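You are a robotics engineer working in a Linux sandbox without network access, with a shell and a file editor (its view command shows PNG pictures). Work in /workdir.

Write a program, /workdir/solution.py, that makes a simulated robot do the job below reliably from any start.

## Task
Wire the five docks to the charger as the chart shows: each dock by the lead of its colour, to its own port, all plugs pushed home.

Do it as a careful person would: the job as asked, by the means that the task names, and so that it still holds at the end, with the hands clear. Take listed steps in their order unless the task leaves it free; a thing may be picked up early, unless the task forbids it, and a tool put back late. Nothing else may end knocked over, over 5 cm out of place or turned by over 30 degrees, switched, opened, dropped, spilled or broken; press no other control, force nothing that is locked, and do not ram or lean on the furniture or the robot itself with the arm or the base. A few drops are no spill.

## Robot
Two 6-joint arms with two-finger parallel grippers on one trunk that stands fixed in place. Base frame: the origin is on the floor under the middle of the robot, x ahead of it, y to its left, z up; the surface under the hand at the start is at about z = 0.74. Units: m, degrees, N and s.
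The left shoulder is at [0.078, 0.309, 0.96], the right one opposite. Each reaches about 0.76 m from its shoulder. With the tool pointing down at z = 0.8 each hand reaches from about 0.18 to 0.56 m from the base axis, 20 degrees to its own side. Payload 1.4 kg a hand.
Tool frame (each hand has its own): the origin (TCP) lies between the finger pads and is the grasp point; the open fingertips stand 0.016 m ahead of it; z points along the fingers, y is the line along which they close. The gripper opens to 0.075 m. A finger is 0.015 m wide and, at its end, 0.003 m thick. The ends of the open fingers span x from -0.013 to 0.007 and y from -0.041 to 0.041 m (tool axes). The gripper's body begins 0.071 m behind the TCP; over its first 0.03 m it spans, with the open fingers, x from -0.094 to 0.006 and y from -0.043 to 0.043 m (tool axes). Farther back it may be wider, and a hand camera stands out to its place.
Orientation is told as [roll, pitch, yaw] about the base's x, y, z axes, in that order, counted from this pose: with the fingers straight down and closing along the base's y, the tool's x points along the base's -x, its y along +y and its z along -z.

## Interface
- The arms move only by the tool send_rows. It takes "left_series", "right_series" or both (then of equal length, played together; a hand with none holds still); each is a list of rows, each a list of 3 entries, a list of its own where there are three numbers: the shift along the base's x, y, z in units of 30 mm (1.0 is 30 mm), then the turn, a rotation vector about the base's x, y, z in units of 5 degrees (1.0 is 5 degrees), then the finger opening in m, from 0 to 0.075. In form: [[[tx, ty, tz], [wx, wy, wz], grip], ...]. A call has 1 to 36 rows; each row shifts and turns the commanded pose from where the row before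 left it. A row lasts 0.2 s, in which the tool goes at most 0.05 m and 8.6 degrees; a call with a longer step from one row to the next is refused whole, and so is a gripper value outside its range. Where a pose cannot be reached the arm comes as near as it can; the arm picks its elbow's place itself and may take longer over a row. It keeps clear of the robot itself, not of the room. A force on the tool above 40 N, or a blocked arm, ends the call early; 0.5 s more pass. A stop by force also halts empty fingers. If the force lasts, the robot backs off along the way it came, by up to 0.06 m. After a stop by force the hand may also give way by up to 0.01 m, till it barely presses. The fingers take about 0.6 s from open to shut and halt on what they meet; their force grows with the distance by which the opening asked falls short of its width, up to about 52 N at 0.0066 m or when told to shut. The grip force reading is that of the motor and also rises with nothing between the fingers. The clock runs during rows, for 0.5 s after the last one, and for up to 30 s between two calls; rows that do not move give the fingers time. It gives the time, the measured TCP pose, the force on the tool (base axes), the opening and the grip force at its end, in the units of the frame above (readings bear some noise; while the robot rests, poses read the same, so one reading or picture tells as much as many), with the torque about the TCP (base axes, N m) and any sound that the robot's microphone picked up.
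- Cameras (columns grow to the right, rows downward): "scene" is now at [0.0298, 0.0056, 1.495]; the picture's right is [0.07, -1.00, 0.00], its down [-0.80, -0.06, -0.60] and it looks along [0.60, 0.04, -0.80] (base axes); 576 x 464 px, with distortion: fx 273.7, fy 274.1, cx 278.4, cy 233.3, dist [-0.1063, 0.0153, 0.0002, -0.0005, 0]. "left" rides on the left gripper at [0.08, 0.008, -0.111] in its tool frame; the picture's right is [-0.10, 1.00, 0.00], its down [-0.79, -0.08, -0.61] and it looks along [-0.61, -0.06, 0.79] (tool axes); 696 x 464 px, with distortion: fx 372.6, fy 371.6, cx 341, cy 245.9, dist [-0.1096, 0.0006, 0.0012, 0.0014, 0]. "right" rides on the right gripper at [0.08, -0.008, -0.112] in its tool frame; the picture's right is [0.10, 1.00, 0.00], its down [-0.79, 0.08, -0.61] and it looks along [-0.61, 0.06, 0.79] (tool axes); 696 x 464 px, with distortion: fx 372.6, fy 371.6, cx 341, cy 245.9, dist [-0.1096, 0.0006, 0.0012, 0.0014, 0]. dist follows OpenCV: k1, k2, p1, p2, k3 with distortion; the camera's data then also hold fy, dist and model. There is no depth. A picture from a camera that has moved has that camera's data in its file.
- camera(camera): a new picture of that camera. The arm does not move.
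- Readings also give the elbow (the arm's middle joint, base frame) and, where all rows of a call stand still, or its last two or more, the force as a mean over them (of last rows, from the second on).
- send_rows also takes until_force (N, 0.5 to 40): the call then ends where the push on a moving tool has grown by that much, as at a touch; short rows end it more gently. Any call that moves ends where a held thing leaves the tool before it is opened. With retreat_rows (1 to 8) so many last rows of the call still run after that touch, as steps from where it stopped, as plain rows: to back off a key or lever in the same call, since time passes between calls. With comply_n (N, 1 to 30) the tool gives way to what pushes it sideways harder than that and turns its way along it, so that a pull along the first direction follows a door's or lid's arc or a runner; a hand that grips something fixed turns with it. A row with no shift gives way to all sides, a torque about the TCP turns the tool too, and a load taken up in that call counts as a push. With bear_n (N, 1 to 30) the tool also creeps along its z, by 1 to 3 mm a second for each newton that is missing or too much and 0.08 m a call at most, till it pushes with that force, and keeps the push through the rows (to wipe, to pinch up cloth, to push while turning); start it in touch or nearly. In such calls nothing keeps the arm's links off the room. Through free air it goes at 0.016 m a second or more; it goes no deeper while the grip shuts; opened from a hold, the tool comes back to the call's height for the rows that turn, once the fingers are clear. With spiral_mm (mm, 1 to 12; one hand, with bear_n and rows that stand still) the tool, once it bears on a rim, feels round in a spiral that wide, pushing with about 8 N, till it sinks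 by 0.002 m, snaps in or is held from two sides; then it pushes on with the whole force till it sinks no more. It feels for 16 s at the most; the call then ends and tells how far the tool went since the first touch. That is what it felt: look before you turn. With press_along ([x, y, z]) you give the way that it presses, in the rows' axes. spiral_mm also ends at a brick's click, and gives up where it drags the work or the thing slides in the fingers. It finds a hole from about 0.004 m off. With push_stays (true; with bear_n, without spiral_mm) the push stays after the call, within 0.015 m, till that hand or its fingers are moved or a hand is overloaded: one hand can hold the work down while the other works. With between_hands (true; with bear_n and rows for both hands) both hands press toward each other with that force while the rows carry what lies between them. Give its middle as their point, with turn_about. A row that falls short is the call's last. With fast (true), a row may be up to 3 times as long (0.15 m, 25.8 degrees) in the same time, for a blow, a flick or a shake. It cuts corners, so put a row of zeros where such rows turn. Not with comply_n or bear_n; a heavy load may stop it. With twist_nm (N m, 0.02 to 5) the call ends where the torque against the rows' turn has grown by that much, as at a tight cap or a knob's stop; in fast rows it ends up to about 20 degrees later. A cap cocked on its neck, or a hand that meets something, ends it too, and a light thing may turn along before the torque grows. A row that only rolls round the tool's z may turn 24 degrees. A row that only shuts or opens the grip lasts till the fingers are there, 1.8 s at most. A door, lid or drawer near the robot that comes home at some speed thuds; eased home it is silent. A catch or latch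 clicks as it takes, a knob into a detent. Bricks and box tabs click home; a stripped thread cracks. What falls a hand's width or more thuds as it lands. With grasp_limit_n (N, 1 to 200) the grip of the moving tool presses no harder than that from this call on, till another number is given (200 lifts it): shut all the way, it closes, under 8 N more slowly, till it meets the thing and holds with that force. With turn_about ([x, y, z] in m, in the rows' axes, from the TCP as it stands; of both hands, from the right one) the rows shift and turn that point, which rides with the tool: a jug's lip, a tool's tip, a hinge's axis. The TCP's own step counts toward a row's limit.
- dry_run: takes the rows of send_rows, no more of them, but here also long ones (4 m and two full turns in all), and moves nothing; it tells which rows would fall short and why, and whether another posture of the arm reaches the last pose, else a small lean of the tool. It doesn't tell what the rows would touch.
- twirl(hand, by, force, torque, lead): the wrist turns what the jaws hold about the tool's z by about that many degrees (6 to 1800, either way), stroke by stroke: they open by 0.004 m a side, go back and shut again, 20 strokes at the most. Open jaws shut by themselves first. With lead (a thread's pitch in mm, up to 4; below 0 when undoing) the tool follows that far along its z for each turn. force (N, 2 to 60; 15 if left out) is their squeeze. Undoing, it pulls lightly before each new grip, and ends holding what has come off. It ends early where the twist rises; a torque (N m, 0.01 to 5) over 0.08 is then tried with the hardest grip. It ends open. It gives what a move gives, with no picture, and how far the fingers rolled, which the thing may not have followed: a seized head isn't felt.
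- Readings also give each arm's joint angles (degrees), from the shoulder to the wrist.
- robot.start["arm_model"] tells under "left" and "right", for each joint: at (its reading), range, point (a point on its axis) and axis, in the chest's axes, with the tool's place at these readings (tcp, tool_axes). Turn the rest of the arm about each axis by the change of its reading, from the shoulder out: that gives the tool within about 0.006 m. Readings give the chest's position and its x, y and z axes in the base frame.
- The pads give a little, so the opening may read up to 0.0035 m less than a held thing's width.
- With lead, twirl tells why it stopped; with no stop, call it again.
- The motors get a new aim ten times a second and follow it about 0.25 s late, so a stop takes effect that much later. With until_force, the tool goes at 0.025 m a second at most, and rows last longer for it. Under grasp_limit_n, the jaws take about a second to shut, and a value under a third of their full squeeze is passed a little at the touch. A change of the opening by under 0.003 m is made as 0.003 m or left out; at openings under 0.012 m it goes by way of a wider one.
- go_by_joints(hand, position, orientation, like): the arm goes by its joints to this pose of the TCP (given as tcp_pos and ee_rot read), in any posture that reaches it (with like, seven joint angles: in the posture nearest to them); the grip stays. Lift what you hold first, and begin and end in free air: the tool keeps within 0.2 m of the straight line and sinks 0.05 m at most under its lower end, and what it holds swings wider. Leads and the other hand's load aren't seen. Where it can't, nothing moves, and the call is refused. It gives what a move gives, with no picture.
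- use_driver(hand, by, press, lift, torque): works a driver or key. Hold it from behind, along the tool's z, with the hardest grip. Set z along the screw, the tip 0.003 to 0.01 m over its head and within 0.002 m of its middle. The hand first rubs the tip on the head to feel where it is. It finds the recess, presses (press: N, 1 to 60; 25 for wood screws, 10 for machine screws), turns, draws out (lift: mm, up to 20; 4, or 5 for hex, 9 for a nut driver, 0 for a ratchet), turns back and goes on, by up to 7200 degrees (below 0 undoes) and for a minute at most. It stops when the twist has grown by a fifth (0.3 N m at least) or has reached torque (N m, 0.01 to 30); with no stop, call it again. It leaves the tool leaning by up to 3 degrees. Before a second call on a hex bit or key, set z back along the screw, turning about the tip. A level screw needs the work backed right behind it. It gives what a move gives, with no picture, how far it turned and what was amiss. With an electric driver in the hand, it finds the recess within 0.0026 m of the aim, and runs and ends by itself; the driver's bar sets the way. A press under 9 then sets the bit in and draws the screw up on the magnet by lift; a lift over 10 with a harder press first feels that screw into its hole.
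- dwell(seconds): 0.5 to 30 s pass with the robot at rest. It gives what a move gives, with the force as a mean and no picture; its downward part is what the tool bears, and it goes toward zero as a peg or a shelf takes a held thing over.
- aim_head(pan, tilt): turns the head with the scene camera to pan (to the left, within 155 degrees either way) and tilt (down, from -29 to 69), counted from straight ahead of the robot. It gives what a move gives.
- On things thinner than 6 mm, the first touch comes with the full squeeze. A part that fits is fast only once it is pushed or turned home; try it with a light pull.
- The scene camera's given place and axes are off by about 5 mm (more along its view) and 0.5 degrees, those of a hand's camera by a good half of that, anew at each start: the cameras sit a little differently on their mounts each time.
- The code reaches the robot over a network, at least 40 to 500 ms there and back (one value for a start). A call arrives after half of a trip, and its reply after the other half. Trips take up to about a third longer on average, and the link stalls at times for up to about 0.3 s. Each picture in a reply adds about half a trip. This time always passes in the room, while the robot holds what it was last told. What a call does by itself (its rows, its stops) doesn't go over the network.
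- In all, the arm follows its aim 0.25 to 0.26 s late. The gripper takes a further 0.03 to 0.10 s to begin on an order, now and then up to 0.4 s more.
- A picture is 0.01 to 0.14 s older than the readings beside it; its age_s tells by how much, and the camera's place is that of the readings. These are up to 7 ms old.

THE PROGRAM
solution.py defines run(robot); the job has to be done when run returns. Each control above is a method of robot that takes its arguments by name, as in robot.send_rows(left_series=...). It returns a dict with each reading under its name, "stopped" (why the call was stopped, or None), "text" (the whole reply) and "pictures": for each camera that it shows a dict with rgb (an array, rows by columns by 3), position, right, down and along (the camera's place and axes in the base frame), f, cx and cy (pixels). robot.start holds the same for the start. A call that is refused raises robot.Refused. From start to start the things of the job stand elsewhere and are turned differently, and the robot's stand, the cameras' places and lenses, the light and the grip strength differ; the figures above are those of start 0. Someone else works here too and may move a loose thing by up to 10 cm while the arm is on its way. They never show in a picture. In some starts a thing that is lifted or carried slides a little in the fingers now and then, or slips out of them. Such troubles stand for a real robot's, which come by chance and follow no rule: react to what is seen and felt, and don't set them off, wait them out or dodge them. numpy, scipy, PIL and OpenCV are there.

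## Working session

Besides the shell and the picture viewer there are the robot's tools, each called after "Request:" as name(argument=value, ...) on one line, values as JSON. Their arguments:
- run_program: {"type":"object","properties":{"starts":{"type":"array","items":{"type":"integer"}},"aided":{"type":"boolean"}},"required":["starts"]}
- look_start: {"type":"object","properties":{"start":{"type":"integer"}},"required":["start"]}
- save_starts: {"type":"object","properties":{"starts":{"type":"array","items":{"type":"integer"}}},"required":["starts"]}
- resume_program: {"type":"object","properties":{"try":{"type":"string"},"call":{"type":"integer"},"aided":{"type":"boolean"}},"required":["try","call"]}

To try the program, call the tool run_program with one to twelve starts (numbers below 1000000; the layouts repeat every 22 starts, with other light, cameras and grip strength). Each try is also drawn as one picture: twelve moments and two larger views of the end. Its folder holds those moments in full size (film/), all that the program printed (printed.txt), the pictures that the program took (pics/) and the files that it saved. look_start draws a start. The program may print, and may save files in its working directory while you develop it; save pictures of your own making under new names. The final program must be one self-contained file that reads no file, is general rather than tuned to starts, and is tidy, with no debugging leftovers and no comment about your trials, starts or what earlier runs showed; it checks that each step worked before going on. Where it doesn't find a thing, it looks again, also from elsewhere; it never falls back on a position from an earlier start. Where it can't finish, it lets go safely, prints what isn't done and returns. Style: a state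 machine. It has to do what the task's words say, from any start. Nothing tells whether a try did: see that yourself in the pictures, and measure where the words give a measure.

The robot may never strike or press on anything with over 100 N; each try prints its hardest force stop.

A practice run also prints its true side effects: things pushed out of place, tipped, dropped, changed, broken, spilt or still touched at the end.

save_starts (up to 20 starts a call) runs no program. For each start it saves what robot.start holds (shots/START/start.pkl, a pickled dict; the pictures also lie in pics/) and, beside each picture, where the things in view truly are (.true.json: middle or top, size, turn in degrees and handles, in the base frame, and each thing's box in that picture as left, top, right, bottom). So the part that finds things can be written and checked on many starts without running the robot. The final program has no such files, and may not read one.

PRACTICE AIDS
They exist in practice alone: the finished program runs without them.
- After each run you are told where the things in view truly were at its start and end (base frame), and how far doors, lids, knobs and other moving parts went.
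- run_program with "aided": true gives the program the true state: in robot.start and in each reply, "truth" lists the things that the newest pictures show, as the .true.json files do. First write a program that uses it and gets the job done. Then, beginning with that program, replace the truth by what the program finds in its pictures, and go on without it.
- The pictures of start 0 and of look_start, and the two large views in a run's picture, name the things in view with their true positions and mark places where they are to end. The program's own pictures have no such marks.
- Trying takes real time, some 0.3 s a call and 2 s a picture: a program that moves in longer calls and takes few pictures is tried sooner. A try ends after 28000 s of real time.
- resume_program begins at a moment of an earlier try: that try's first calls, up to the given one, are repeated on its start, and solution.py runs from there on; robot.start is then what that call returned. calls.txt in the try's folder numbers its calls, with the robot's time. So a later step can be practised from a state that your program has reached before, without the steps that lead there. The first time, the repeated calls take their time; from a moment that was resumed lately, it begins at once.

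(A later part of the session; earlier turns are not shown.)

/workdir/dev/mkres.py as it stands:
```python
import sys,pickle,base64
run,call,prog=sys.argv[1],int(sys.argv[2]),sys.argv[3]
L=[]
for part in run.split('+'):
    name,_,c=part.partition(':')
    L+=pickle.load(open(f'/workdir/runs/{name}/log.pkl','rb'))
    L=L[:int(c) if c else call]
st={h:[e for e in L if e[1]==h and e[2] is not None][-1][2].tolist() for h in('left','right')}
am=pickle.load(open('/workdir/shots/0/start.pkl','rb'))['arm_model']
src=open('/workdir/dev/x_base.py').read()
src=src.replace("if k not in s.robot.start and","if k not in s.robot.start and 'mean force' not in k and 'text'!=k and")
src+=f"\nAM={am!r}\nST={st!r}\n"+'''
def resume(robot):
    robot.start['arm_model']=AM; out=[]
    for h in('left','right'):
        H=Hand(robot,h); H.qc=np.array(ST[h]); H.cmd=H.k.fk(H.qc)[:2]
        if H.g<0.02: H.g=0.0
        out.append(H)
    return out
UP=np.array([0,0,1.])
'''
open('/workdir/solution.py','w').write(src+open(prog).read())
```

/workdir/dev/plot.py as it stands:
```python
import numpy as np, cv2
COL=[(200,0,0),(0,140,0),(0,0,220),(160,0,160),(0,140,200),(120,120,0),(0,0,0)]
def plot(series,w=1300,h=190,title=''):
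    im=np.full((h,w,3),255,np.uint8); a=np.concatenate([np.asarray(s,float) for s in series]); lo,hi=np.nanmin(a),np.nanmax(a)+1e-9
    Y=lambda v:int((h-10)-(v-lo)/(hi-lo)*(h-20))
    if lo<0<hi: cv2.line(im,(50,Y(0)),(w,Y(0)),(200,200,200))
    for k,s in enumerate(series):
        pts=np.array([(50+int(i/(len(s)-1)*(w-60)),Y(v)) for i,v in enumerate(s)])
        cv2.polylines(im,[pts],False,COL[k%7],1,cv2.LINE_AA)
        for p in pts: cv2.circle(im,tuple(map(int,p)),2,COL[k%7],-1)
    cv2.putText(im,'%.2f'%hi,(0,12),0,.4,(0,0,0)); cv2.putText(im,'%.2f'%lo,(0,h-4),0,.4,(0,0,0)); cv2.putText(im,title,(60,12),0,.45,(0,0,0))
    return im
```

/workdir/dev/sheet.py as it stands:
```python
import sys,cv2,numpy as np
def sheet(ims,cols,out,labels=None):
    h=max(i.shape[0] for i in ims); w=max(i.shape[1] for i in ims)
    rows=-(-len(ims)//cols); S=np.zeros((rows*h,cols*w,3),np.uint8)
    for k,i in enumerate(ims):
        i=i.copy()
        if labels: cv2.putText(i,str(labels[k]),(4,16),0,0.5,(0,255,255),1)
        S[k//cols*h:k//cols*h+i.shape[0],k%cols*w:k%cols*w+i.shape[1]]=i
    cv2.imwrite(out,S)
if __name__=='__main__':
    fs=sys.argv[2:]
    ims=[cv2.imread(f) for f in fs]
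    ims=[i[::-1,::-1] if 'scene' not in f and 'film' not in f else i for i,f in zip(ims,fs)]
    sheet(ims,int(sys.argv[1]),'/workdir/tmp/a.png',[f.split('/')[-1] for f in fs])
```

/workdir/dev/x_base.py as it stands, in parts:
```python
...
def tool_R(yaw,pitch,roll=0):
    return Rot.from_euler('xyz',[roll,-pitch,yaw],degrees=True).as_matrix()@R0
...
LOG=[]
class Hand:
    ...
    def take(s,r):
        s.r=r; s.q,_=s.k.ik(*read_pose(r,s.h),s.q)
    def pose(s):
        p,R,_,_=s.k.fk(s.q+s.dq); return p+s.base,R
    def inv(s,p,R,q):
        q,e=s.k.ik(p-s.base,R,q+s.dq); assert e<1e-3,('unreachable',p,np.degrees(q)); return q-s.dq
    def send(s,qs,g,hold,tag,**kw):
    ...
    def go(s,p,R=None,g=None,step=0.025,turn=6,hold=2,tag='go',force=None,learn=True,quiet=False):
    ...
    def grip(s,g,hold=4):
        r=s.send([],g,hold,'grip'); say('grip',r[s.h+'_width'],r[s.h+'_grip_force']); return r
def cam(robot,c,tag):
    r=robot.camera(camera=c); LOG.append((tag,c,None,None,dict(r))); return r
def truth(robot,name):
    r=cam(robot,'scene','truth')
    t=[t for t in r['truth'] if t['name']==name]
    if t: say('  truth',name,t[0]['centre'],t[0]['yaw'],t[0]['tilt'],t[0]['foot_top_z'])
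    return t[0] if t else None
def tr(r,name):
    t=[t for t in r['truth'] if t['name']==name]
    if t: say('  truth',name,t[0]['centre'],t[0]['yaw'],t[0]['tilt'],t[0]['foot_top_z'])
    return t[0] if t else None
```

```bash
cd /workdir; cat > dev/a9.py <<'E'
import sys,pickle,numpy as np
np.set_printoptions(precision=2,suppress=True,linewidth=200,formatter={'float':'{:6.2f}'.format})
for run in sys.argv[1:]:
    L=pickle.load(open(f'runs/{run}/log.pkl','rb')); last={}
    for tag,h,qc,q,r in L:
        if qc is None: continue
        if h in last and h=='right' and not tag.startswith('push'): print(tag.ljust(5),'moved',np.degrees(q-last[h]),' qc-q',np.degrees(qc-q))
        last[h]=q
E
python3 dev/a9.py 007_start0 010_start0 011_start0 012_start0
```

```text
go    moved [  0.67   8.83  11.63 -19.59  -0.35   3.75]  qc-q [  0.21   0.75   0.62  -0.99  -0.73   0.58]
go    moved [ -0.15  10.95   4.87 -16.02   0.13   0.24]  qc-q [ -0.41   0.88   0.46  -0.80  -0.21   0.37]
go    moved [  0.07   0.04  -0.80   0.65  -0.11  -0.12]  qc-q [ -0.11   0.86  -0.72   0.41  -0.74  -0.46]
go    moved [ -0.15   3.48   1.59  -5.18  -0.01  -0.05]  qc-q [  0.03   0.99   0.35  -0.57  -0.09   0.07]
grip  moved [  0.20  -0.07   0.05  -0.08   0.11   0.09]  qc-q [ -0.17   1.06   0.30  -0.49  -0.20  -0.02]
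go    moved [ -0.34  -7.41  -2.16   9.27  -0.12  -0.14]  qc-q [ -0.19  -0.54  -1.01   0.63  -0.73   0.11]
go    moved [-14.83  21.68 -32.46  11.09   0.04 -107.46]  qc-q [ -0.26   1.13  -0.97   0.69   0.52  -0.81]
go    moved [  0.42   4.18   1.71  -5.87  -0.43  -0.18]  qc-q [  0.05   1.42   0.27  -0.68  -0.34  -0.74]
grip  moved [ -0.09   0.37  -0.12   0.06  -0.04  -0.30]  qc-q [  0.15   1.05   0.39  -0.75  -0.30  -0.44]
go    moved [ -0.24  -8.13  -3.86  12.06   0.46   0.15]  qc-q [ -0.30  -1.01  -0.77   0.39   0.52   0.47]
go    moved [ -9.70 -35.70  45.39 -45.40 -14.31  -5.26]  qc-q [ -0.40  -0.88   1.06  -1.43  -0.73  -0.53]
go    moved [  9.25   9.00  -4.09  -6.93  17.00  22.72]  qc-q [  0.33   0.63  -0.87  -0.80   0.72   0.52]
go    moved [ -0.10  14.60   3.73 -17.94   0.20  -0.01]  qc-q [  0.10   0.82   0.69  -1.44   0.56   0.00]
go    moved [  0.22  -0.40  -0.06  -0.53  -0.20   0.02]  qc-q [  0.23  -0.69  -0.03  -1.06  -0.58  -0.02]
go    moved [ -0.39   4.36   0.69  -4.16   0.14  -0.07]  qc-q [ -0.08   1.55   0.42  -1.95   0.61   0.05]
grip  moved [  0.06   0.29   0.17  -0.96   0.14   0.05]  qc-q [ -0.14   1.25   0.25  -0.99   0.47   0.01]
go    moved [  0.31  -9.09  -1.53  10.12  -0.30   0.01]  qc-q [  0.25  -0.75  -0.79   0.76  -0.56  -0.01]
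go    moved [ -2.96   7.99 -10.57   4.29 -13.20 -17.21]  qc-q [ -0.47   1.08  -0.87   0.64  -0.79  -0.80]
go    moved [  0.68   1.40  -2.65   1.29   0.67   0.31]  qc-q [  0.13   1.09  -0.53   0.15   0.22   0.42]
go    moved [ -0.26  -0.05   0.36  -0.82  -0.14  -0.04]  qc-q [ -0.33   0.15   0.58  -1.01  -1.00  -0.68]
go    moved [  0.59   1.53  -2.66   1.41  -0.01   0.36]  qc-q [  0.29   1.03  -0.47   0.27  -0.04   0.54]
go    moved [  0.54   8.62  11.89 -19.93  -0.44   3.83]  qc-q [  0.34   0.96   0.36  -0.65  -0.64   0.50]
go    moved [ -0.03   9.91   4.37 -14.18   0.21   0.05]  qc-q [ -0.02   1.04   0.32  -0.74   0.44  -0.01]
go    moved [ -0.20   5.21   0.72  -5.93  -0.41  -0.06]  qc-q [  0.18   0.66   0.57  -0.57  -0.44   0.05]
grip  moved [  0.09  -0.01   0.03  -0.12   0.01   0.09]  qc-q [  0.09   0.67   0.54  -0.45  -0.45  -0.04]
go    moved [  0.12  -7.48  -2.29   9.66   0.19  -0.10]  qc-q [  0.36  -0.96  -0.72   0.32   0.65   0.06]
go    moved [-19.33  15.13 -21.83   6.77   0.15 -92.16]  qc-q [ -0.40   1.04  -0.88   0.46   0.50  -0.56]
go    moved [  0.08   5.13   1.77  -6.99  -0.21  -0.02]  qc-q [ -0.09   0.93   0.39  -0.36  -0.58  -0.58]
grip  moved [ -0.00   0.00   0.02  -0.02  -0.10  -0.00]  qc-q [ -0.09   0.93   0.37  -0.33  -0.48  -0.58]
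go    moved [  0.27 -10.30  16.23 -19.07   0.77   0.09]  qc-q [  0.33  -1.24   0.74  -1.67   0.55   0.54]
go    moved [  0.31  -6.86  15.52 -22.08   0.61   0.26]  qc-q [  0.42  -0.16   0.54  -3.44   0.62   0.45]
go    moved [  0.56   3.85  15.44 -34.44   0.95  -0.02]  qc-q [  0.43   2.69  -1.25  -1.64   0.56  -0.44]
grip  moved [  0.11   1.65  -0.90  -2.16   0.16   0.06]  qc-q [  0.32   1.04  -0.35   0.53   0.40  -0.50]
go    moved [ -0.22 -14.14  -2.01  15.85  -0.40  -0.06]  qc-q [  0.17  -0.95  -0.67   0.82  -0.48   0.05]
go    moved [ -1.35  13.92 -19.07   7.70 -14.25 -15.73]  qc-q [ -0.44   0.96  -0.73   0.63  -0.82  -0.70]
go    moved [  0.82   1.87  -3.55   1.72   0.44   0.52]  qc-q [  0.50   0.95  -0.51   0.13   0.66   0.49]
go    moved [  0.65  -6.58  16.28 -24.12   0.97   0.56]  qc-q [  0.32  -1.09   0.36  -2.82   0.45   0.28]
go    moved [  0.50   2.06  12.54 -28.85   0.73  -0.20]  qc-q [  0.38   0.89   0.35  -1.47   0.61  -0.37]
go    moved [ -0.07   3.33  -0.98  -3.53  -0.32   0.06]  qc-q [  0.10   1.03  -0.51  -1.55  -0.47   0.47]
grip  moved [  0.19   0.06  -0.07  -0.09   0.24   0.13]  qc-q [ -0.09   0.97  -0.45  -1.46  -0.72   0.34]
go    moved [ -0.28 -13.92  -2.13  16.13  -0.21  -0.19]  qc-q [ -0.27  -0.56  -0.62   0.37  -0.58  -0.46]
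go    moved [ -2.06  12.82 -16.16   5.24 -14.92 -16.12]  qc-q [ -0.10   0.93  -0.85   0.85  -0.47  -0.58]
go    moved [  1.65   2.68  -4.33   1.50   1.54   0.88]  qc-q [  0.25   0.99  -1.01   0.95   0.23   0.44]
go    moved [  1.21   3.30  -5.26   1.31   1.04   0.78]  qc-q [  0.34   0.79  -1.05   1.12   0.25   0.50]
```

```bash
cd /workdir; cat > dev/x7.py <<'E'
X=np.array([1.,0,0])
def run(robot):
    L,H=resume(robot); name='yellow small plug'
    try:
        p,R=H.pose()
        H.go(p-[0.002,0,0.003],tool_R(0,43),force=(X*0,p),hold=3)
        H.grip(0.024); tr(cam(robot,'right','open'),name)
        H.go(H.pose()[0]+[-0.02,0,0.04]); tr(cam(robot,'right','open'),name)
        L.go([0.35,0.1,0.9],tool_R(-60,30)); L.go([0.3,0.35,0.95],tool_R(0,20))
        H.go([0.38,-0.2,0.88],tool_R(45,35))
        name='yellow flat plug'
        t=truth(robot,name); yaw=t['yaw']+90; c=np.array(t['centre']); c[2]=0.7455; f=Rot.from_euler('z',yaw,degrees=True).apply(X)
        R=tool_R(yaw,42); p=c-f*0.007+UP*0.009
        H.go(p+UP*0.05,R,g=0.034); tr(cam(robot,H.h,'hover'),name)
        H.go(p+UP*0.015,step=0.012);H.go(p,step=0.005); tr(cam(robot,H.h,'down'),name)
        H.grip(0.0); tr(cam(robot,H.h,'closed'),name)
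        H.go(p+UP*0.04,step=0.01); tr(cam(robot,H.h,'lifted'),name)
        H.go([0.42,-0.005,0.80],tool_R(0,42)); tr(cam(robot,H.h,'pre'),name)
        H.go([0.50,-0.005,0.782],step=0.015); tr(cam(robot,H.h,'pre'),name)
        H.go([0.515,-0.005,0.782],step=0.005); tr(cam(robot,H.h,'pre'),name)
        L.go([0.48,0.25,0.9],tool_R(-80,35)); L.go([0.52,0.16,0.785],tool_R(-88,42)); cam(robot,'left','side')
    finally:
        pickle.dump(LOG,open('log.pkl','wb'))
E
python3 dev/mkres.py 010_start0:15+011_start0:28+012_start0 42 dev/x7.py
```

```text
(no output)
```

Request:
resume_program(try="012_start0", call=42, aided=true)

```text
start 0: the program ran to its end; ended at 120 s after 27 calls; force stops 1, the hardest at 45 N; side effects: charge yellow lead a is still touched; charge flosser is still touched; picture: runs/013_start0/film.png
truly, at the start (base frame, m): blue lead middle [0.449, -0.026, 0.743]; blue flat plug middle [0.45, 0.218, 0.745], turned -1.0 degrees; blue small plug middle [0.456, -0.27, 0.746], turned -178.0 degrees; green lead middle [0.451, -0.186, 0.744]; green flat plug middle [0.519, 0.048, 0.746], turned -17.0 degrees; green small plug middle [0.393, -0.422, 0.745], turned 166.0 degrees; pink lead middle [0.514, -0.037, 0.742]; pink flat plug middle [0.516, 0.209, 0.745], turned 0.0 degrees; pink small plug middle [0.511, -0.283, 0.745], turned 180.0 degrees; yellow lead middle [0.332, -0.012, 0.742]; yellow flat plug middle [0.344, 0.234, 0.745], turned -3.0 degrees; yellow small plug middle [0.32, -0.258, 0.745], turned 177.0 degrees; red lead middle [0.389, -0.079, 0.742]; red flat plug middle [0.402, 0.167, 0.745], turned -3.0 degrees; red small plug middle [0.377, -0.323, 0.745], turned 177.0 degrees; cordless toothbrush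 middle [0.533, 0.38, 0.883], turned -90.0 degrees
truly, at the end (base frame, m): blue lead middle [0.449, -0.026, 0.743]; blue flat plug middle [0.45, 0.218, 0.745], turned -1.0 degrees; green lead middle [0.451, -0.186, 0.744]; green flat plug middle [0.519, 0.048, 0.746], turned -17.0 degrees; pink lead middle [0.514, -0.037, 0.742]; pink flat plug middle [0.516, 0.209, 0.745], turned 0.0 degrees; yellow lead middle [0.421, -0.194, 0.755]; yellow flat plug middle [0.516, -0.004, 0.775], turned -90.0 degrees; red lead middle [0.389, -0.079, 0.742]; red flat plug middle [0.402, 0.167, 0.745], turned -3.0 degrees; cordless flosser middle [0.542, 0.284, 0.882], turned -90.0 degrees; cordless toothbrush middle [0.533, 0.38, 0.883], turned -90.0 degrees; charging chart middle [0.779, 0.055, 0.873], turned -85.0 degrees; cordless face brush middle [0.613, -0.25, 0.865], turned -90.0 degrees; cordless foot file middle [0.533, -0.39, 0.86], turned -90.0 degrees
```

```bash
cd /workdir; cat runs/013_start0/say.txt; tail -3 runs/013_start0/calls.txt; python3 dev/sheet.py 3 $(ls runs/013_start0/pics/*.png | grep -v scene | tail -9)
```

```text
go right [ 0.4581 -0.3871  0.7846] err [-1.5 -1.2 -0. ] [ 0.1  0.6 -0.1] F [-7.4, 0.6, 2.2] w 0.0118 51.4
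grip 0.0238 0.1
  truth yellow small plug [0.471, -0.39, 0.775] -90.0 87 [0.768, 0.781]
go right [ 0.4379 -0.3896  0.8253] err [1.7 0.7 4.4] [-0.3 -0.6 -0. ] F [4.8, 0.0, -0.8] w 0.0238 0.0
  truth yellow small plug [0.471, -0.39, 0.775] -90.0 87 [0.768, 0.781]
go left [0.35 0.1  0.9 ] err [0.8 0.9 2.5] [ 0.2 -0.3 -0.1] F [3.9, -3.3, 0.0] w 0.075 0.1
go left [0.3  0.35 0.95] err [2.5 1.2 1.9] [ 0.3 -0.3  0.1] F [-3.8, -1.4, -2.8] w 0.075 0.0
go right [ 0.38 -0.2   0.88] err [0.3 1.4 0.5] [ 0.3 -0.   0. ] F [-4.1, -1.7, -1.7] w 0.0238 0.0
  truth yellow flat plug [0.323, 0.025, 0.745] -3.0 90 [0.74, 0.751]
go right [0.3226 0.018  0.8045] err [2.  3.8 3.7] [ 0.6 -0.6  0. ] F [-3.5, -4.6, 2.0] w 0.0338 0.0
  truth yellow flat plug [0.323, 0.025, 0.745] -3.0 90 [0.74, 0.751]
go right [0.3226 0.018  0.7695] err [0.1 0.3 0.7] [ 0.2 -0.3  0.1] F [-0.2, 1.6, 3.6] w 0.0338 0.0
go right [0.3226 0.018  0.7545] err [-0. -0.  2.] [-0.1 -0.   0.1] F [-6.5, -6.8, 6.1] w 0.0338 0.1
  truth yellow flat plug [0.323, 0.025, 0.745] -3.0 90 [0.74, 0.751]
grip 0.016 52.0
  truth yellow flat plug [0.324, 0.025, 0.746] -3.0 90 [0.74, 0.751]
go right [0.3226 0.018  0.7945] err [ 2.1  0.3 -0.3] [ 0.3 -0.3 -0. ] F [-0.1, -0.2, -3.9] w 0.016 52.3
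  truth yellow flat plug [0.322, 0.023, 0.782] -3.0 90 [0.776, 0.788]
go right [ 0.42  -0.005  0.8  ] err [ 2.  -1.7  0.5] [0.  0.1 0.2] F [-4.3, -6.9, 0.7] w 0.016 51.8
  truth yellow flat plug [0.422, -0.005, 0.791] -89.0 91 [0.785, 0.796]
go right [ 0.5   -0.005  0.782] err [ 0.1 -0.7  0.6] [-0.   0.1 -0. ] F [-7.4, -5.9, 1.3] w 0.016 52.4
  truth yellow flat plug [0.501, -0.004, 0.774] -90.0 90 [0.768, 0.78]
go right [ 0.515 -0.005  0.782] err [-0.2  0.2  1.6] [ 0.1  0.2 -0. ] F [-6.7, -6.4, 2.3] w 0.016 51.8
  truth yellow flat plug [0.515, -0.004, 0.775] -90.0 90 [0.769, 0.78]
go left [0.48 0.25 0.9 ] err [1.6 1.5 2.9] [ 0.2 -0.5  0.5] F [-8.2, -1.2, -2.0] w 0.075 0.2
STOP stopped in row 6 (left hand): the force on the tool passed its limit at 45 N (the readings are from after the stop); the commanded pose is now the measured one
EXTRA {'stopped in row 6 (left hand)': 'the force on the tool passed its limit at 45 N (the readings are from after the stop); the commanded pose is now the measured one'}
go left [0.52  0.16  0.785] err [-35.6  90.7 120. ] [ 7.2  3.5 11.9] F [2.6, 1.6, 3.9] w 0.0748 0.1
67 116.8 s send_rows
68 118.9 s send_rows
69 119.3 s camera
```

View /workdir/tmp/a.png

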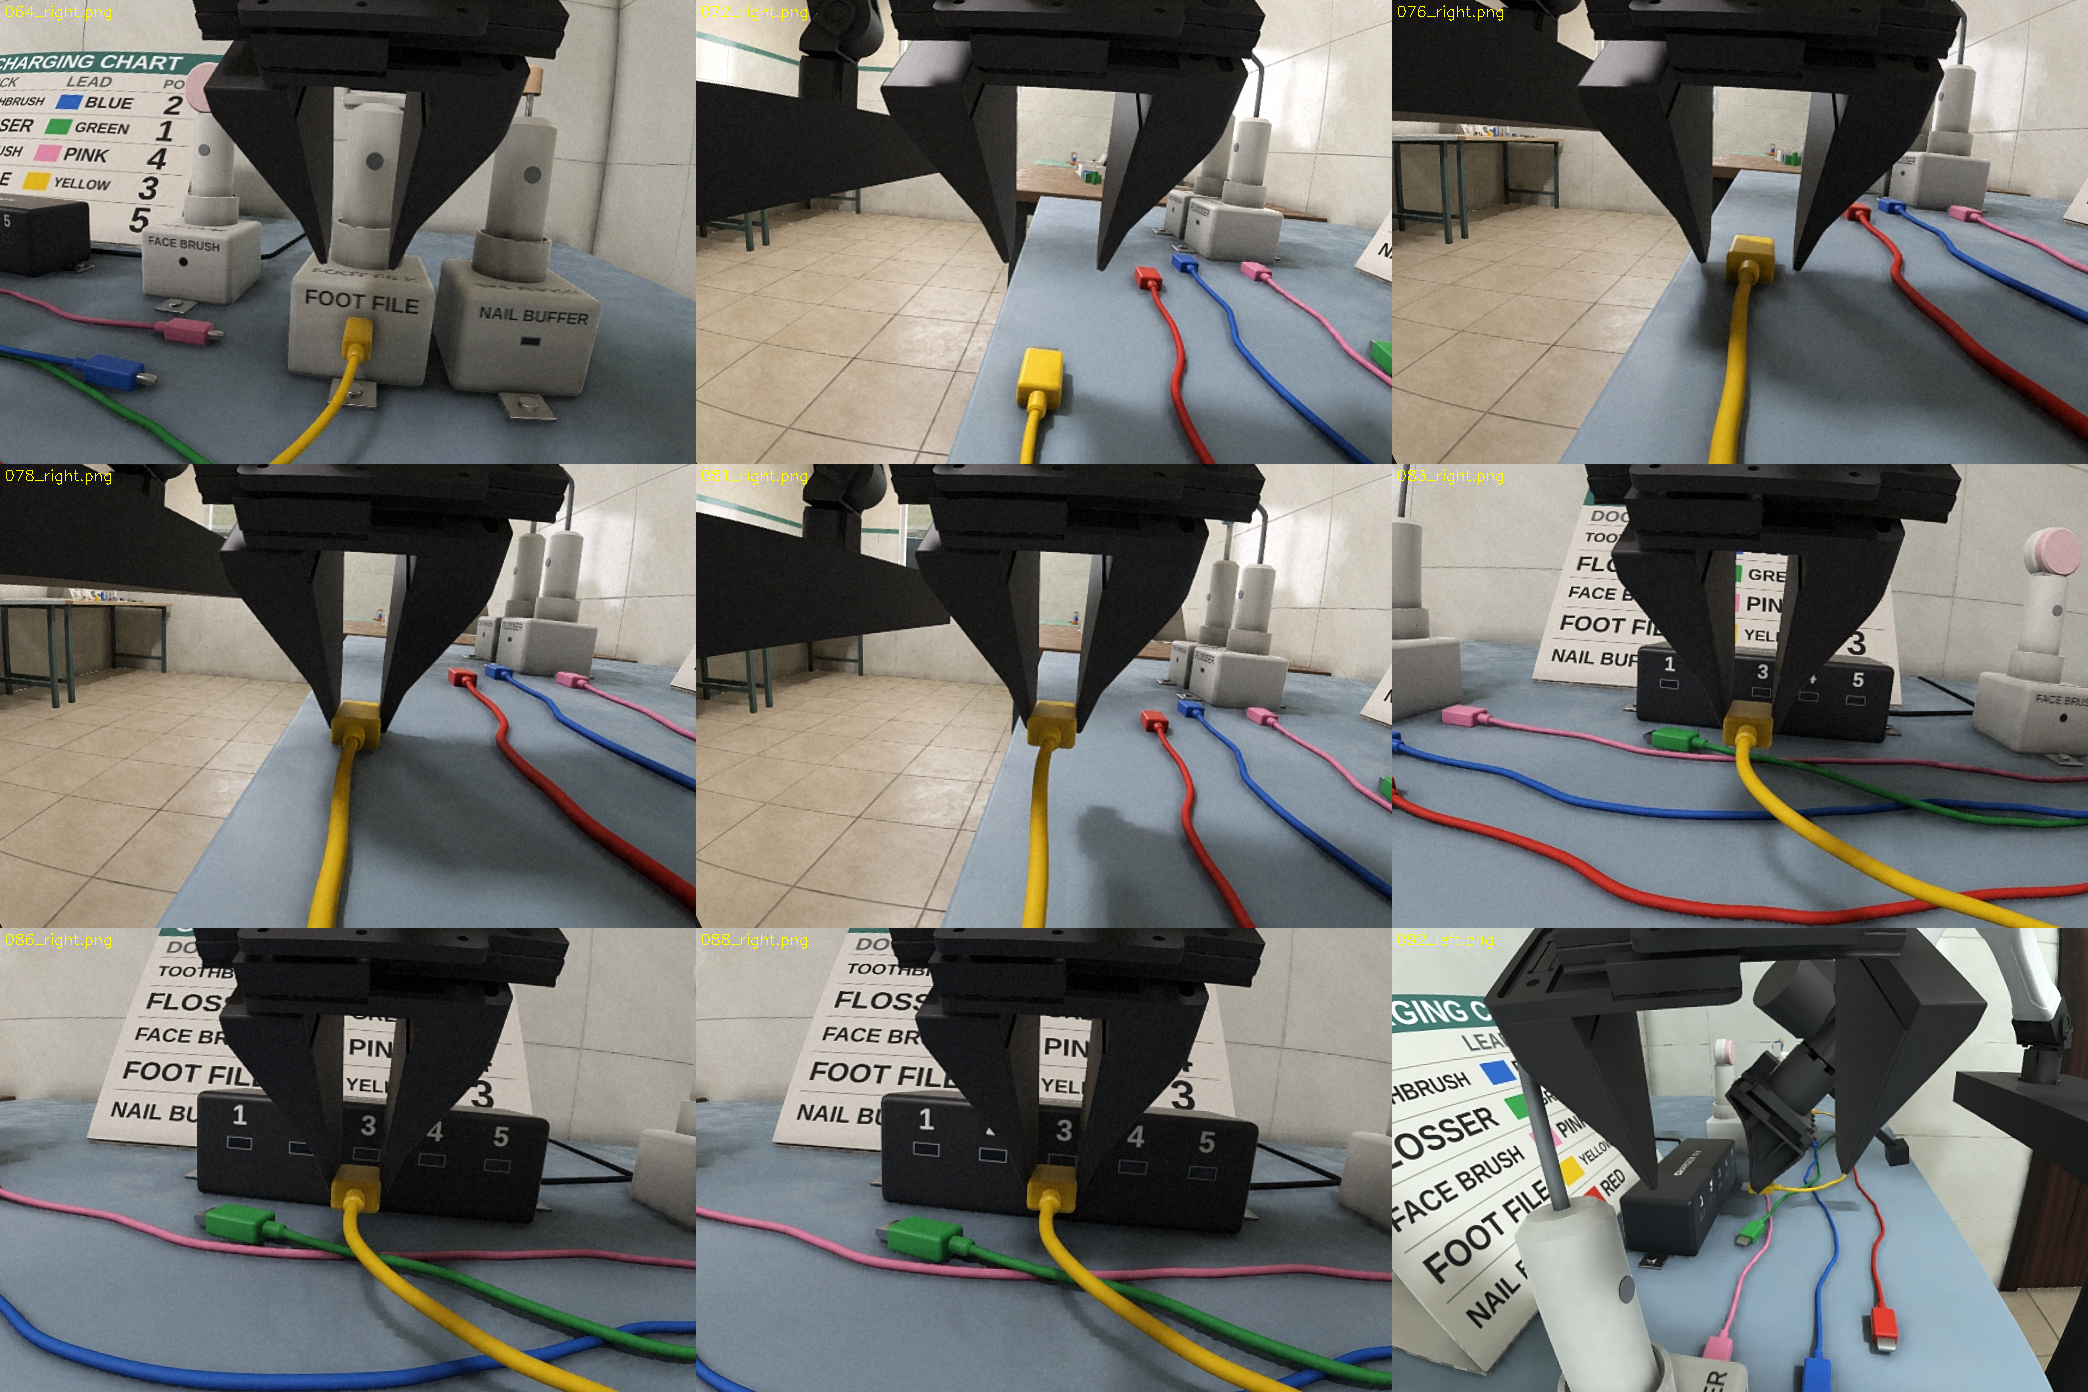

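```bash
cd /workdir; tail -8 runs/013_start0/calls.txt | tr '\n' ';'; cat > dev/x8.py <<'E'
X=np.array([1.,0,0])
def run(robot):
    L,H=resume(robot); name='yellow flat plug'
    try:
        R=tool_R(0,42); off=np.array([0.0,0.0008,-0.0086]); S=np.array([0.543,-0.005,0.774])
        H.go(S-off-X*0.016,R,step=0.006); H.go(S-off-X*0.008,R,step=0.004); tr(cam(robot,'right','pre'),name)
        for f in (1,3,6,9,12,15,18,21,24):
            p=H.pose()[0]; t=S-off; t[0]=max(t[0],p[0]+0.001)
            r=H.go(t,R,step=0.003,force=(X*f,S+X*0.02),tag='push%d'%f,hold=3); tr(cam(robot,'right','push'),name)
            if r['stopped'] or r.get('heard'): break
    finally:
        pickle.dump(LOG,open('log.pkl','wb'))
E
python3 dev/mkres.py 010_start0:15+011_start0:28+012_start0:42+013_start0 65 dev/x8.py
```

```text
62 107.0 s camera;63 109.7 s send_rows;64 110.1 s camera;65 112.2 s send_rows;66 112.5 s camera;67 116.8 s send_rows;68 118.9 s send_rows;69 119.3 s camera;
```

Request:
resume_program(try="013_start0", call=65, aided=true)

```text
start 0: the program ran to its end; ended at 139 s after 21 calls; force stops 1, the hardest at 40 N; side effects: charge yellow lead a is still touched; picture: runs/014_start0/film.png
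truly, at the start (base frame, m): blue lead middle [0.449, -0.026, 0.743]; blue flat plug middle [0.45, 0.218, 0.745], turned -1.0 degrees; blue small plug middle [0.456, -0.27, 0.746], turned -178.0 degrees; green lead middle [0.451, -0.186, 0.744]; green flat plug middle [0.519, 0.048, 0.746], turned -17.0 degrees; green small plug middle [0.393, -0.422, 0.745], turned 166.0 degrees; pink lead middle [0.514, -0.037, 0.742]; pink flat plug middle [0.516, 0.209, 0.745], turned 0.0 degrees; pink small plug middle [0.511, -0.283, 0.745], turned 180.0 degrees; yellow lead middle [0.332, -0.012, 0.742]; yellow flat plug middle [0.344, 0.234, 0.745], turned -3.0 degrees; yellow small plug middle [0.32, -0.258, 0.745], turned 177.0 degrees; red lead middle [0.389, -0.079, 0.742]; red flat plug middle [0.402, 0.167, 0.745], turned -3.0 degrees; red small plug middle [0.377, -0.323, 0.745], turned 177.0 degrees; cordless toothbrush middle [0.533, 0.38, 0.883], turned -90.0 degrees
truly, at the end (base frame, m): blue lead middle [0.449, -0.026, 0.743]; blue flat plug middle [0.45, 0.218, 0.745], turned -1.0 degrees; blue small plug middle [0.456, -0.27, 0.746], turned -178.0 degrees; green lead middle [0.451, -0.186, 0.744]; green flat plug middle [0.519, 0.048, 0.746], turned -17.0 degrees; green small plug middle [0.393, -0.422, 0.745], turned 166.0 degrees; pink lead middle [0.514, -0.037, 0.742]; pink flat plug middle [0.516, 0.209, 0.745], turned 0.0 degrees; pink small plug middle [0.511, -0.283, 0.745], turned 180.0 degrees; yellow lead middle [0.437, -0.192, 0.756]; yellow flat plug middle [0.542, -0.005, 0.776], turned -89.0 degrees; yellow small plug middle [0.471, -0.39, 0.774], turned -91.0 degrees; red lead middle [0.389, -0.079, 0.742]; red flat plug middle [0.402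, 0.167, 0.745], turned -3.0 degrees; red small plug middle [0.377, -0.323, 0.745], turned 177.0 degrees; charging chart middle [0.779, 0.055, 0.873], turned -85.0 degrees
```

```bash
cd /workdir; cat runs/014_start0/say.txt; tail -3 runs/014_start0/calls.txt
```

```text
go right [ 0.527  -0.0058  0.7826] err [2.  1.8 5.1] [ 0.2 -0.2  0.2] F [-7.0, -4.7, 1.2] w 0.016 51.6
go right [ 0.535  -0.0058  0.7826] err [0.9 0.5 3.8] [ 0.3 -0.3  0.1] F [-7.9, -5.2, 2.3] w 0.016 52.0
  truth yellow flat plug [0.536, -0.004, 0.778] -89.0 91 [0.772, 0.784]
push1 right [ 0.543  -0.0058  0.7826] err [-0.4  0.9  2.8] [-0.   0.   0.2] F [-10.1, -7.5, 1.6] w 0.016 51.5
  truth yellow flat plug [0.542, -0.003, 0.777] -89.0 90 [0.771, 0.782]
push3 right [ 0.5436 -0.0058  0.7826] err [-0.3  0.1  3. ] [-0.1 -0.1 -0. ] F [-10.1, -3.6, 2.8] w 0.016 51.7
  truth yellow flat plug [0.542, -0.003, 0.777] -89.0 90 [0.771, 0.782]
push6 right [ 0.5444 -0.0058  0.7826] err [ 0.3 -1.5  3.8] [-0.2 -0.3  0.1] F [-15.0, -6.1, 1.7] w 0.016 51.8
  truth yellow flat plug [0.542, -0.003, 0.777] -89.0 90 [0.771, 0.782]
push9 right [ 0.5457 -0.0058  0.7826] err [-0.4 -2.   4.4] [-0.6 -0.  -0.1] F [-18.8, -8.2, 3.1] w 0.016 52.3
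  truth yellow flat plug [0.542, -0.003, 0.777] -89.0 90 [0.771, 0.782]
push12 right [ 0.5462 -0.0058  0.7826] err [ 0.3 -3.2  4.7] [-0.7 -0.1 -0.2] F [-24.3, -9.5, 4.3] w 0.016 51.8
  truth yellow flat plug [0.542, -0.003, 0.777] -89.0 90 [0.771, 0.782]
push15 right [ 0.5475 -0.0058  0.7826] err [ 0.  -4.7  5.4] [-0.8 -0.3 -0.2] F [-27.9, -10.6, 4.6] w 0.016 51.9
  truth yellow flat plug [0.542, -0.003, 0.777] -89.0 90 [0.771, 0.782]
push18 right [ 0.5485 -0.0058  0.7826] err [-0.2 -5.1  6.2] [-1.  -0.3 -0.3] F [-31.7, -11.1, 4.0] w 0.016 51.8
  truth yellow flat plug [0.542, -0.003, 0.777] -89.0 90 [0.771, 0.783]
push21 right [ 0.5494 -0.0058  0.7826] err [ 0.2 -6.4  6.6] [-1.2 -0.3 -0.5] F [-34.1, -10.6, 3.2] w 0.016 52.0
  truth yellow flat plug [0.542, -0.003, 0.777] -89.0 90 [0.771, 0.783]
STOP stopped in row 6 (right hand): the force on the tool passed its limit at 40 N (the readings are from after the stop); the commanded pose is now the measured one
EXTRA {'stopped in row 6 (right hand)': 'the force on the tool passed its limit at 40 N (the readings are from after the stop); the commanded pose is now the measured one'}
push24 right [ 0.5505 -0.0058  0.7826] err [-6.3 -0.6  3.2] [-0.8  0.7  0.2] F [3.7, 5.2, -0.5] w 0.016 51.5
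  truth yellow flat plug [0.542, -0.005, 0.776] -89.0 90 [0.77, 0.782]
84 136.5 s camera
85 138.7 s send_rows
86 139.1 s camera
```

```bash
cd /workdir; cat dev/e2.py | head -60; cat dev/a4.py | head -50; ls runs/005_start0 runs/005_start5 | head -20
```

```text
def run(robot):
    d=Dev(robot); out=[]
    def rec(tag,r):
        out.append((tag,d.cmd['left'],{k:v for k,v in r.items() if k not in('pictures','truth')}))
    try:
        p=np.array([0.42,0.2,0.86]); R=tool_R(0,35)
        rec('go',d.go('left',p,R))
        for t in (0.5,0.5,1,2,4): rec('dwell',robot.dwell(seconds=t))
        for ax in (2,1,0):
            for sg,n in ((1,8),(-1,14),(1,6)):
                for k in range(n):
                    p=p+np.eye(3)[ax]*0.0015*sg
                    rec('step%d'%ax,d.go('left',p,R))
                rec('dwell',robot.dwell(seconds=2))
        for sg,n in ((1,5),(-1,10),(1,5)):
            for k in range(n):
                R=Rot.from_rotvec([0,0.7*sg,0],degrees=True).as_matrix()@R
                rec('rot',d.go('left',p,R))
        r=robot.dry_run(left_series=[[[20,0,0],[0,0,0],0.07]]); print(r)
    finally:
        pickle.dump(out,open('id.pkl','wb'))
import pickle,sys; sys.path.insert(0,'/workdir/dev')
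from kin import *
from base import read_pose
np.set_printoptions(precision=2,suppress=True,linewidth=200)
for s in (0,5):
    L=pickle.load(open(f'runs/005_start{s}/id.pkl','rb'))
    a=Arm(pickle.load(open(f'shots/{s}/start.pkl','rb'))['arm_model']['left'])
    E=[];W=[]
    for tag,(p,R),r in L[1:]:
        qc,e=a.ik(p,R,it=200); pm,Rm=read_pose(r,'left'); q,e=a.ik(pm,Rm,it=200)
        pp,RR,P,A=a.fk(q); J=np.vstack([np.cross(A,pp-P).T,A.T])
        E.append(np.r_[qc-q,1]); W.append(np.r_[r['left_contact_force'],r['left_wrist_torque']])
    E=np.array(E);W=np.array(W)
    M=np.linalg.lstsq(E,W,rcond=None)[0].T
    print(M,'\nres',(W-E@M.T).std(0))
print(-np.linalg.inv(J.T))
print(-np.linalg.pinv(J[:3].T))
runs/005_start0:
calls.txt
film
film.png
id.pkl
pics
printed.txt
solution.py

runs/005_start5:
calls.txt
film
film.png
id.pkl
pics
printed.txt
solution.py
```

```bash
cd /workdir; python3 - <<'E'
import json,glob
for s in range(22):
    T={}
    for f in glob.glob(f'shots/{s}/pics/*.true.json'):
        for t in json.load(open(f))['things']: T[t['name']]=t
    print(s,{k.replace('cordless ','')[:5]:v['centre'][:2] for k,v in T.items() if 'cordless' in k or 'chart' in k})
E
cat > dev/e4.py <<'E'
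def run(robot):
    Hs={h:Hand(robot,h) for h in('left','right')}; out=[]
    for H in Hs.values(): H.dq*=0; H.base*=0
    try:
        P={'left':np.array([0.30,0.30,0.84]),'right':np.array([0.38,-0.02,0.84])}; R=tool_R(0,42)
        for h,H in Hs.items():
            H.go(P[h]-[0.01,0,-0.05],R); H.send([H.inv(P[h],R,H.q)],0.075,2,'a')
        for d,n in (([0.003,0,0],40),([0,0,0.003],20),([0,0,-0.003],20),([0,0.003,0],10),([0,-0.003,0],10),([-0.003,0,0],40),([0.012,0,0],10),([-0.012,0,0],10)):
            for k in range(n):
                rows=[[list(np.array(d)/0.03),[0,0,0],0.075],[[0,0,0],[0,0,0],0.075]]
                r=robot.send_rows(left_series=rows,right_series=rows)
                o={}
                for h,H in Hs.items():
                    P[h]=P[h]+d; H.take(r); o[h]=(H.inv(P[h],R,H.q),H.q,r[h+'_joint angles'],r[h+'_contact_force'])
                out.append(o)
    finally:
        pickle.dump(out,open('id.pkl','wb'))
E
cat dev/x_base.py dev/e4.py > solution.py
```

```text
0 {'tooth': [0.533, 0.38]}
1 {'floss': [0.483, 0.29]}
2 {'floss': [0.533, 0.44]}
3 {'floss': [0.483, 0.39]}
4 {'face ': [0.513, -0.25]}
5 {'tooth': [0.533, 0.38]}
6 {'floss': [0.483, 0.34]}
7 {'floss': [0.483, 0.39]}
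8 {'foot ': [0.483, -0.24]}
9 {'face ': [0.513, -0.2]}
10 {'face ': [0.613, -0.3]}
11 {'tooth': [0.533, 0.38]}
12 {'floss': [0.483, 0.44]}
13 {'face ': [0.563, -0.25]}
14 {'foot ': [0.533, -0.44]}
15 {'floss': [0.483, 0.39]}
16 {'nail ': [0.533, -0.33]}
17 {'face ': [0.563, -0.15]}
18 {'nail ': [0.533, -0.38]}
19 {'floss': [0.533, 0.29]}
20 {'floss': [0.533, 0.39], 'face ': [0.613, -0.15]}
21 {'face ': [0.513, -0.25]}
```

Request:
run_program(starts=[0,11])

```text
start 0: the program ran to its end; ended at 217 s after 164 calls; force stops 0; side effects: none; picture: runs/015_start0/film.png
truly, at the start (base frame, m): blue lead middle [0.449, -0.026, 0.743]; blue flat plug middle [0.45, 0.218, 0.745], turned -1.0 degrees; blue small plug middle [0.456, -0.27, 0.746], turned -178.0 degrees; green lead middle [0.451, -0.186, 0.744]; green flat plug middle [0.519, 0.048, 0.746], turned -17.0 degrees; green small plug middle [0.393, -0.422, 0.745], turned 166.0 degrees; pink lead middle [0.514, -0.037, 0.742]; pink flat plug middle [0.516, 0.209, 0.745], turned 0.0 degrees; pink small plug middle [0.511, -0.283, 0.745], turned 180.0 degrees; yellow lead middle [0.332, -0.012, 0.742]; yellow flat plug middle [0.344, 0.234, 0.745], turned -3.0 degrees; yellow small plug middle [0.32, -0.258, 0.745], turned 177.0 degrees; red lead middle [0.389, -0.079, 0.742]; red flat plug middle [0.402, 0.167, 0.745], turned -3.0 degrees; red small plug middle [0.377, -0.323, 0.745], turned 177.0 degrees; cordless toothbrush middle [0.533, 0.38, 0.883], turned -90.0 degrees
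truly, at the end (base frame, m): blue lead middle [0.449, -0.026, 0.743]; blue flat plug middle [0.45, 0.218, 0.745], turned -1.0 degrees; blue small plug middle [0.456, -0.27, 0.746], turned -178.0 degrees; green lead middle [0.451, -0.186, 0.744]; green flat plug middle [0.519, 0.048, 0.746], turned -17.0 degrees; pink lead middle [0.514, -0.037, 0.742]; pink flat plug middle [0.516, 0.209, 0.745], turned 0.0 degrees; pink small plug middle [0.511, -0.283, 0.745], turned 180.0 degrees; yellow lead middle [0.332, -0.012, 0.742]; yellow flat plug middle [0.344, 0.234, 0.745], turned -3.0 degrees; yellow small plug middle [0.32, -0.258, 0.745], turned 177.0 degrees; red lead middle [0.389, -0.079, 0.742]; red flat plug middle [0.402, 0.167, 0.745], turned -3.0 degrees; red small plug middle [0.377, -0.323, 0.745], turned 177.0 degrees; cordless flosser middle [0.533, 0.29, 0.881], turned -90.0 degrees; cordless toothbrush middle [0.533, 0.38, 0.883], turned -90.0 degrees

start 11: the program crashed; ended at 0 s after 1 calls; force stops 0; side effects: none; picture: runs/015_start11/film.png
truly, at the start (base frame, m): blue lead middle [0.428, 0.074, 0.742]; blue flat plug middle [0.415, 0.32, 0.745], turned 3.0 degrees; blue small plug middle [0.441, -0.172, 0.745], turned -177.0 degrees; green lead middle [0.346, -0.101, 0.742]; green flat plug middle [0.347, 0.145, 0.745], turned -1.0 degrees; green small plug middle [0.345, -0.345, 0.745], turned 180.0 degrees; pink lead middle [0.477, -0.041, 0.744]; pink flat plug middle [0.505, 0.199, 0.745], turned -7.0 degrees; pink small plug middle [0.471, -0.285, 0.746], turned 180.0 degrees; yellow lead middle [0.368, 0.008, 0.742]; yellow flat plug middle [0.355, 0.254, 0.745], turned 3.0 degrees; yellow small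 plug middle [0.381, -0.238, 0.745], turned -177.0 degrees; red lead middle [0.467, -0.172, 0.742]; red flat plug middle [0.525, 0.064, 0.745], turned -10.0 degrees; red small plug middle [0.407, -0.408, 0.745], turned 165.0 degrees; cordless toothbrush middle [0.533, 0.38, 0.883], turned -90.0 degrees
truly, at the end (base frame, m): blue lead middle [0.428, 0.074, 0.742]; blue flat plug middle [0.415, 0.32, 0.745], turned 3.0 degrees; blue small plug middle [0.441, -0.172, 0.745], turned -177.0 degrees; green lead middle [0.346, -0.101, 0.742]; green flat plug middle [0.347, 0.145, 0.745], turned -1.0 degrees; green small plug middle [0.345, -0.345, 0.745], turned 180.0 degrees; pink lead middle [0.477, -0.041, 0.744]; pink flat plug middle [0.505, 0.199, 0.745], turned -7.0 degrees; pink small plug middle [0.471, -0.285, 0.746], turned 180.0 degrees; yellow lead middle [0.368, 0.008, 0.742]; yellow flat plug middle [0.355, 0.254, 0.745], turned 3.0 degrees; yellow small plug middle [0.381, -0.238, 0.745], turned -177.0 degrees; red lead middle [0.467, -0.172, 0.742]; red flat plug middle [0.525, 0.064, 0.745], turned -10.0 degrees; red small plug middle [0.407, -0.408, 0.745], turned 165.0 degrees; cordless toothbrush middle [0.533, 0.38, 0.883], turned -90.0 degrees
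Traceback (most recent call last):
  File "solution.py", line 109, in run
    H.go(P[h]-[0.01,0,-0.05],R); H.send([H.inv(P[h],R,H.q)],0.075,2,'a')
    ~~~~^^^^^^^^^^^^^^^^^^^^^^^
  File "solution.py", line 82, in go
    r=s.send(qs,g,hold,tag); s.goal=(p,R)
  File "solution.py", line 62, in send
    r=s.robot.send_rows(**{s.h+'_series':rows[i:i+36]},**kw)
Refused: 0.0752 is not a number from 0 to 0.075
```

```bash
cd /workdir; cat > dev/a10.py <<'E'
import sys,pickle,numpy as np,cv2
sys.path.insert(0,'dev')
from plot import plot
ims=[]
for j in range(6):
    S=[]
    for s in (0,11):
        L=pickle.load(open(f'runs/015_start{s}/id.pkl','rb'))
        for h in('left','right'):
            S.append([np.degrees(o[h][0]-o[h][1])[j] for o in L])
    ims.append(plot(S,w=1700,h=230,title='J%d'%(j+1)))
cv2.imwrite('tmp/a.png',np.vstack(ims))
E
python3 dev/a10.py
```

```text
(no output)
```

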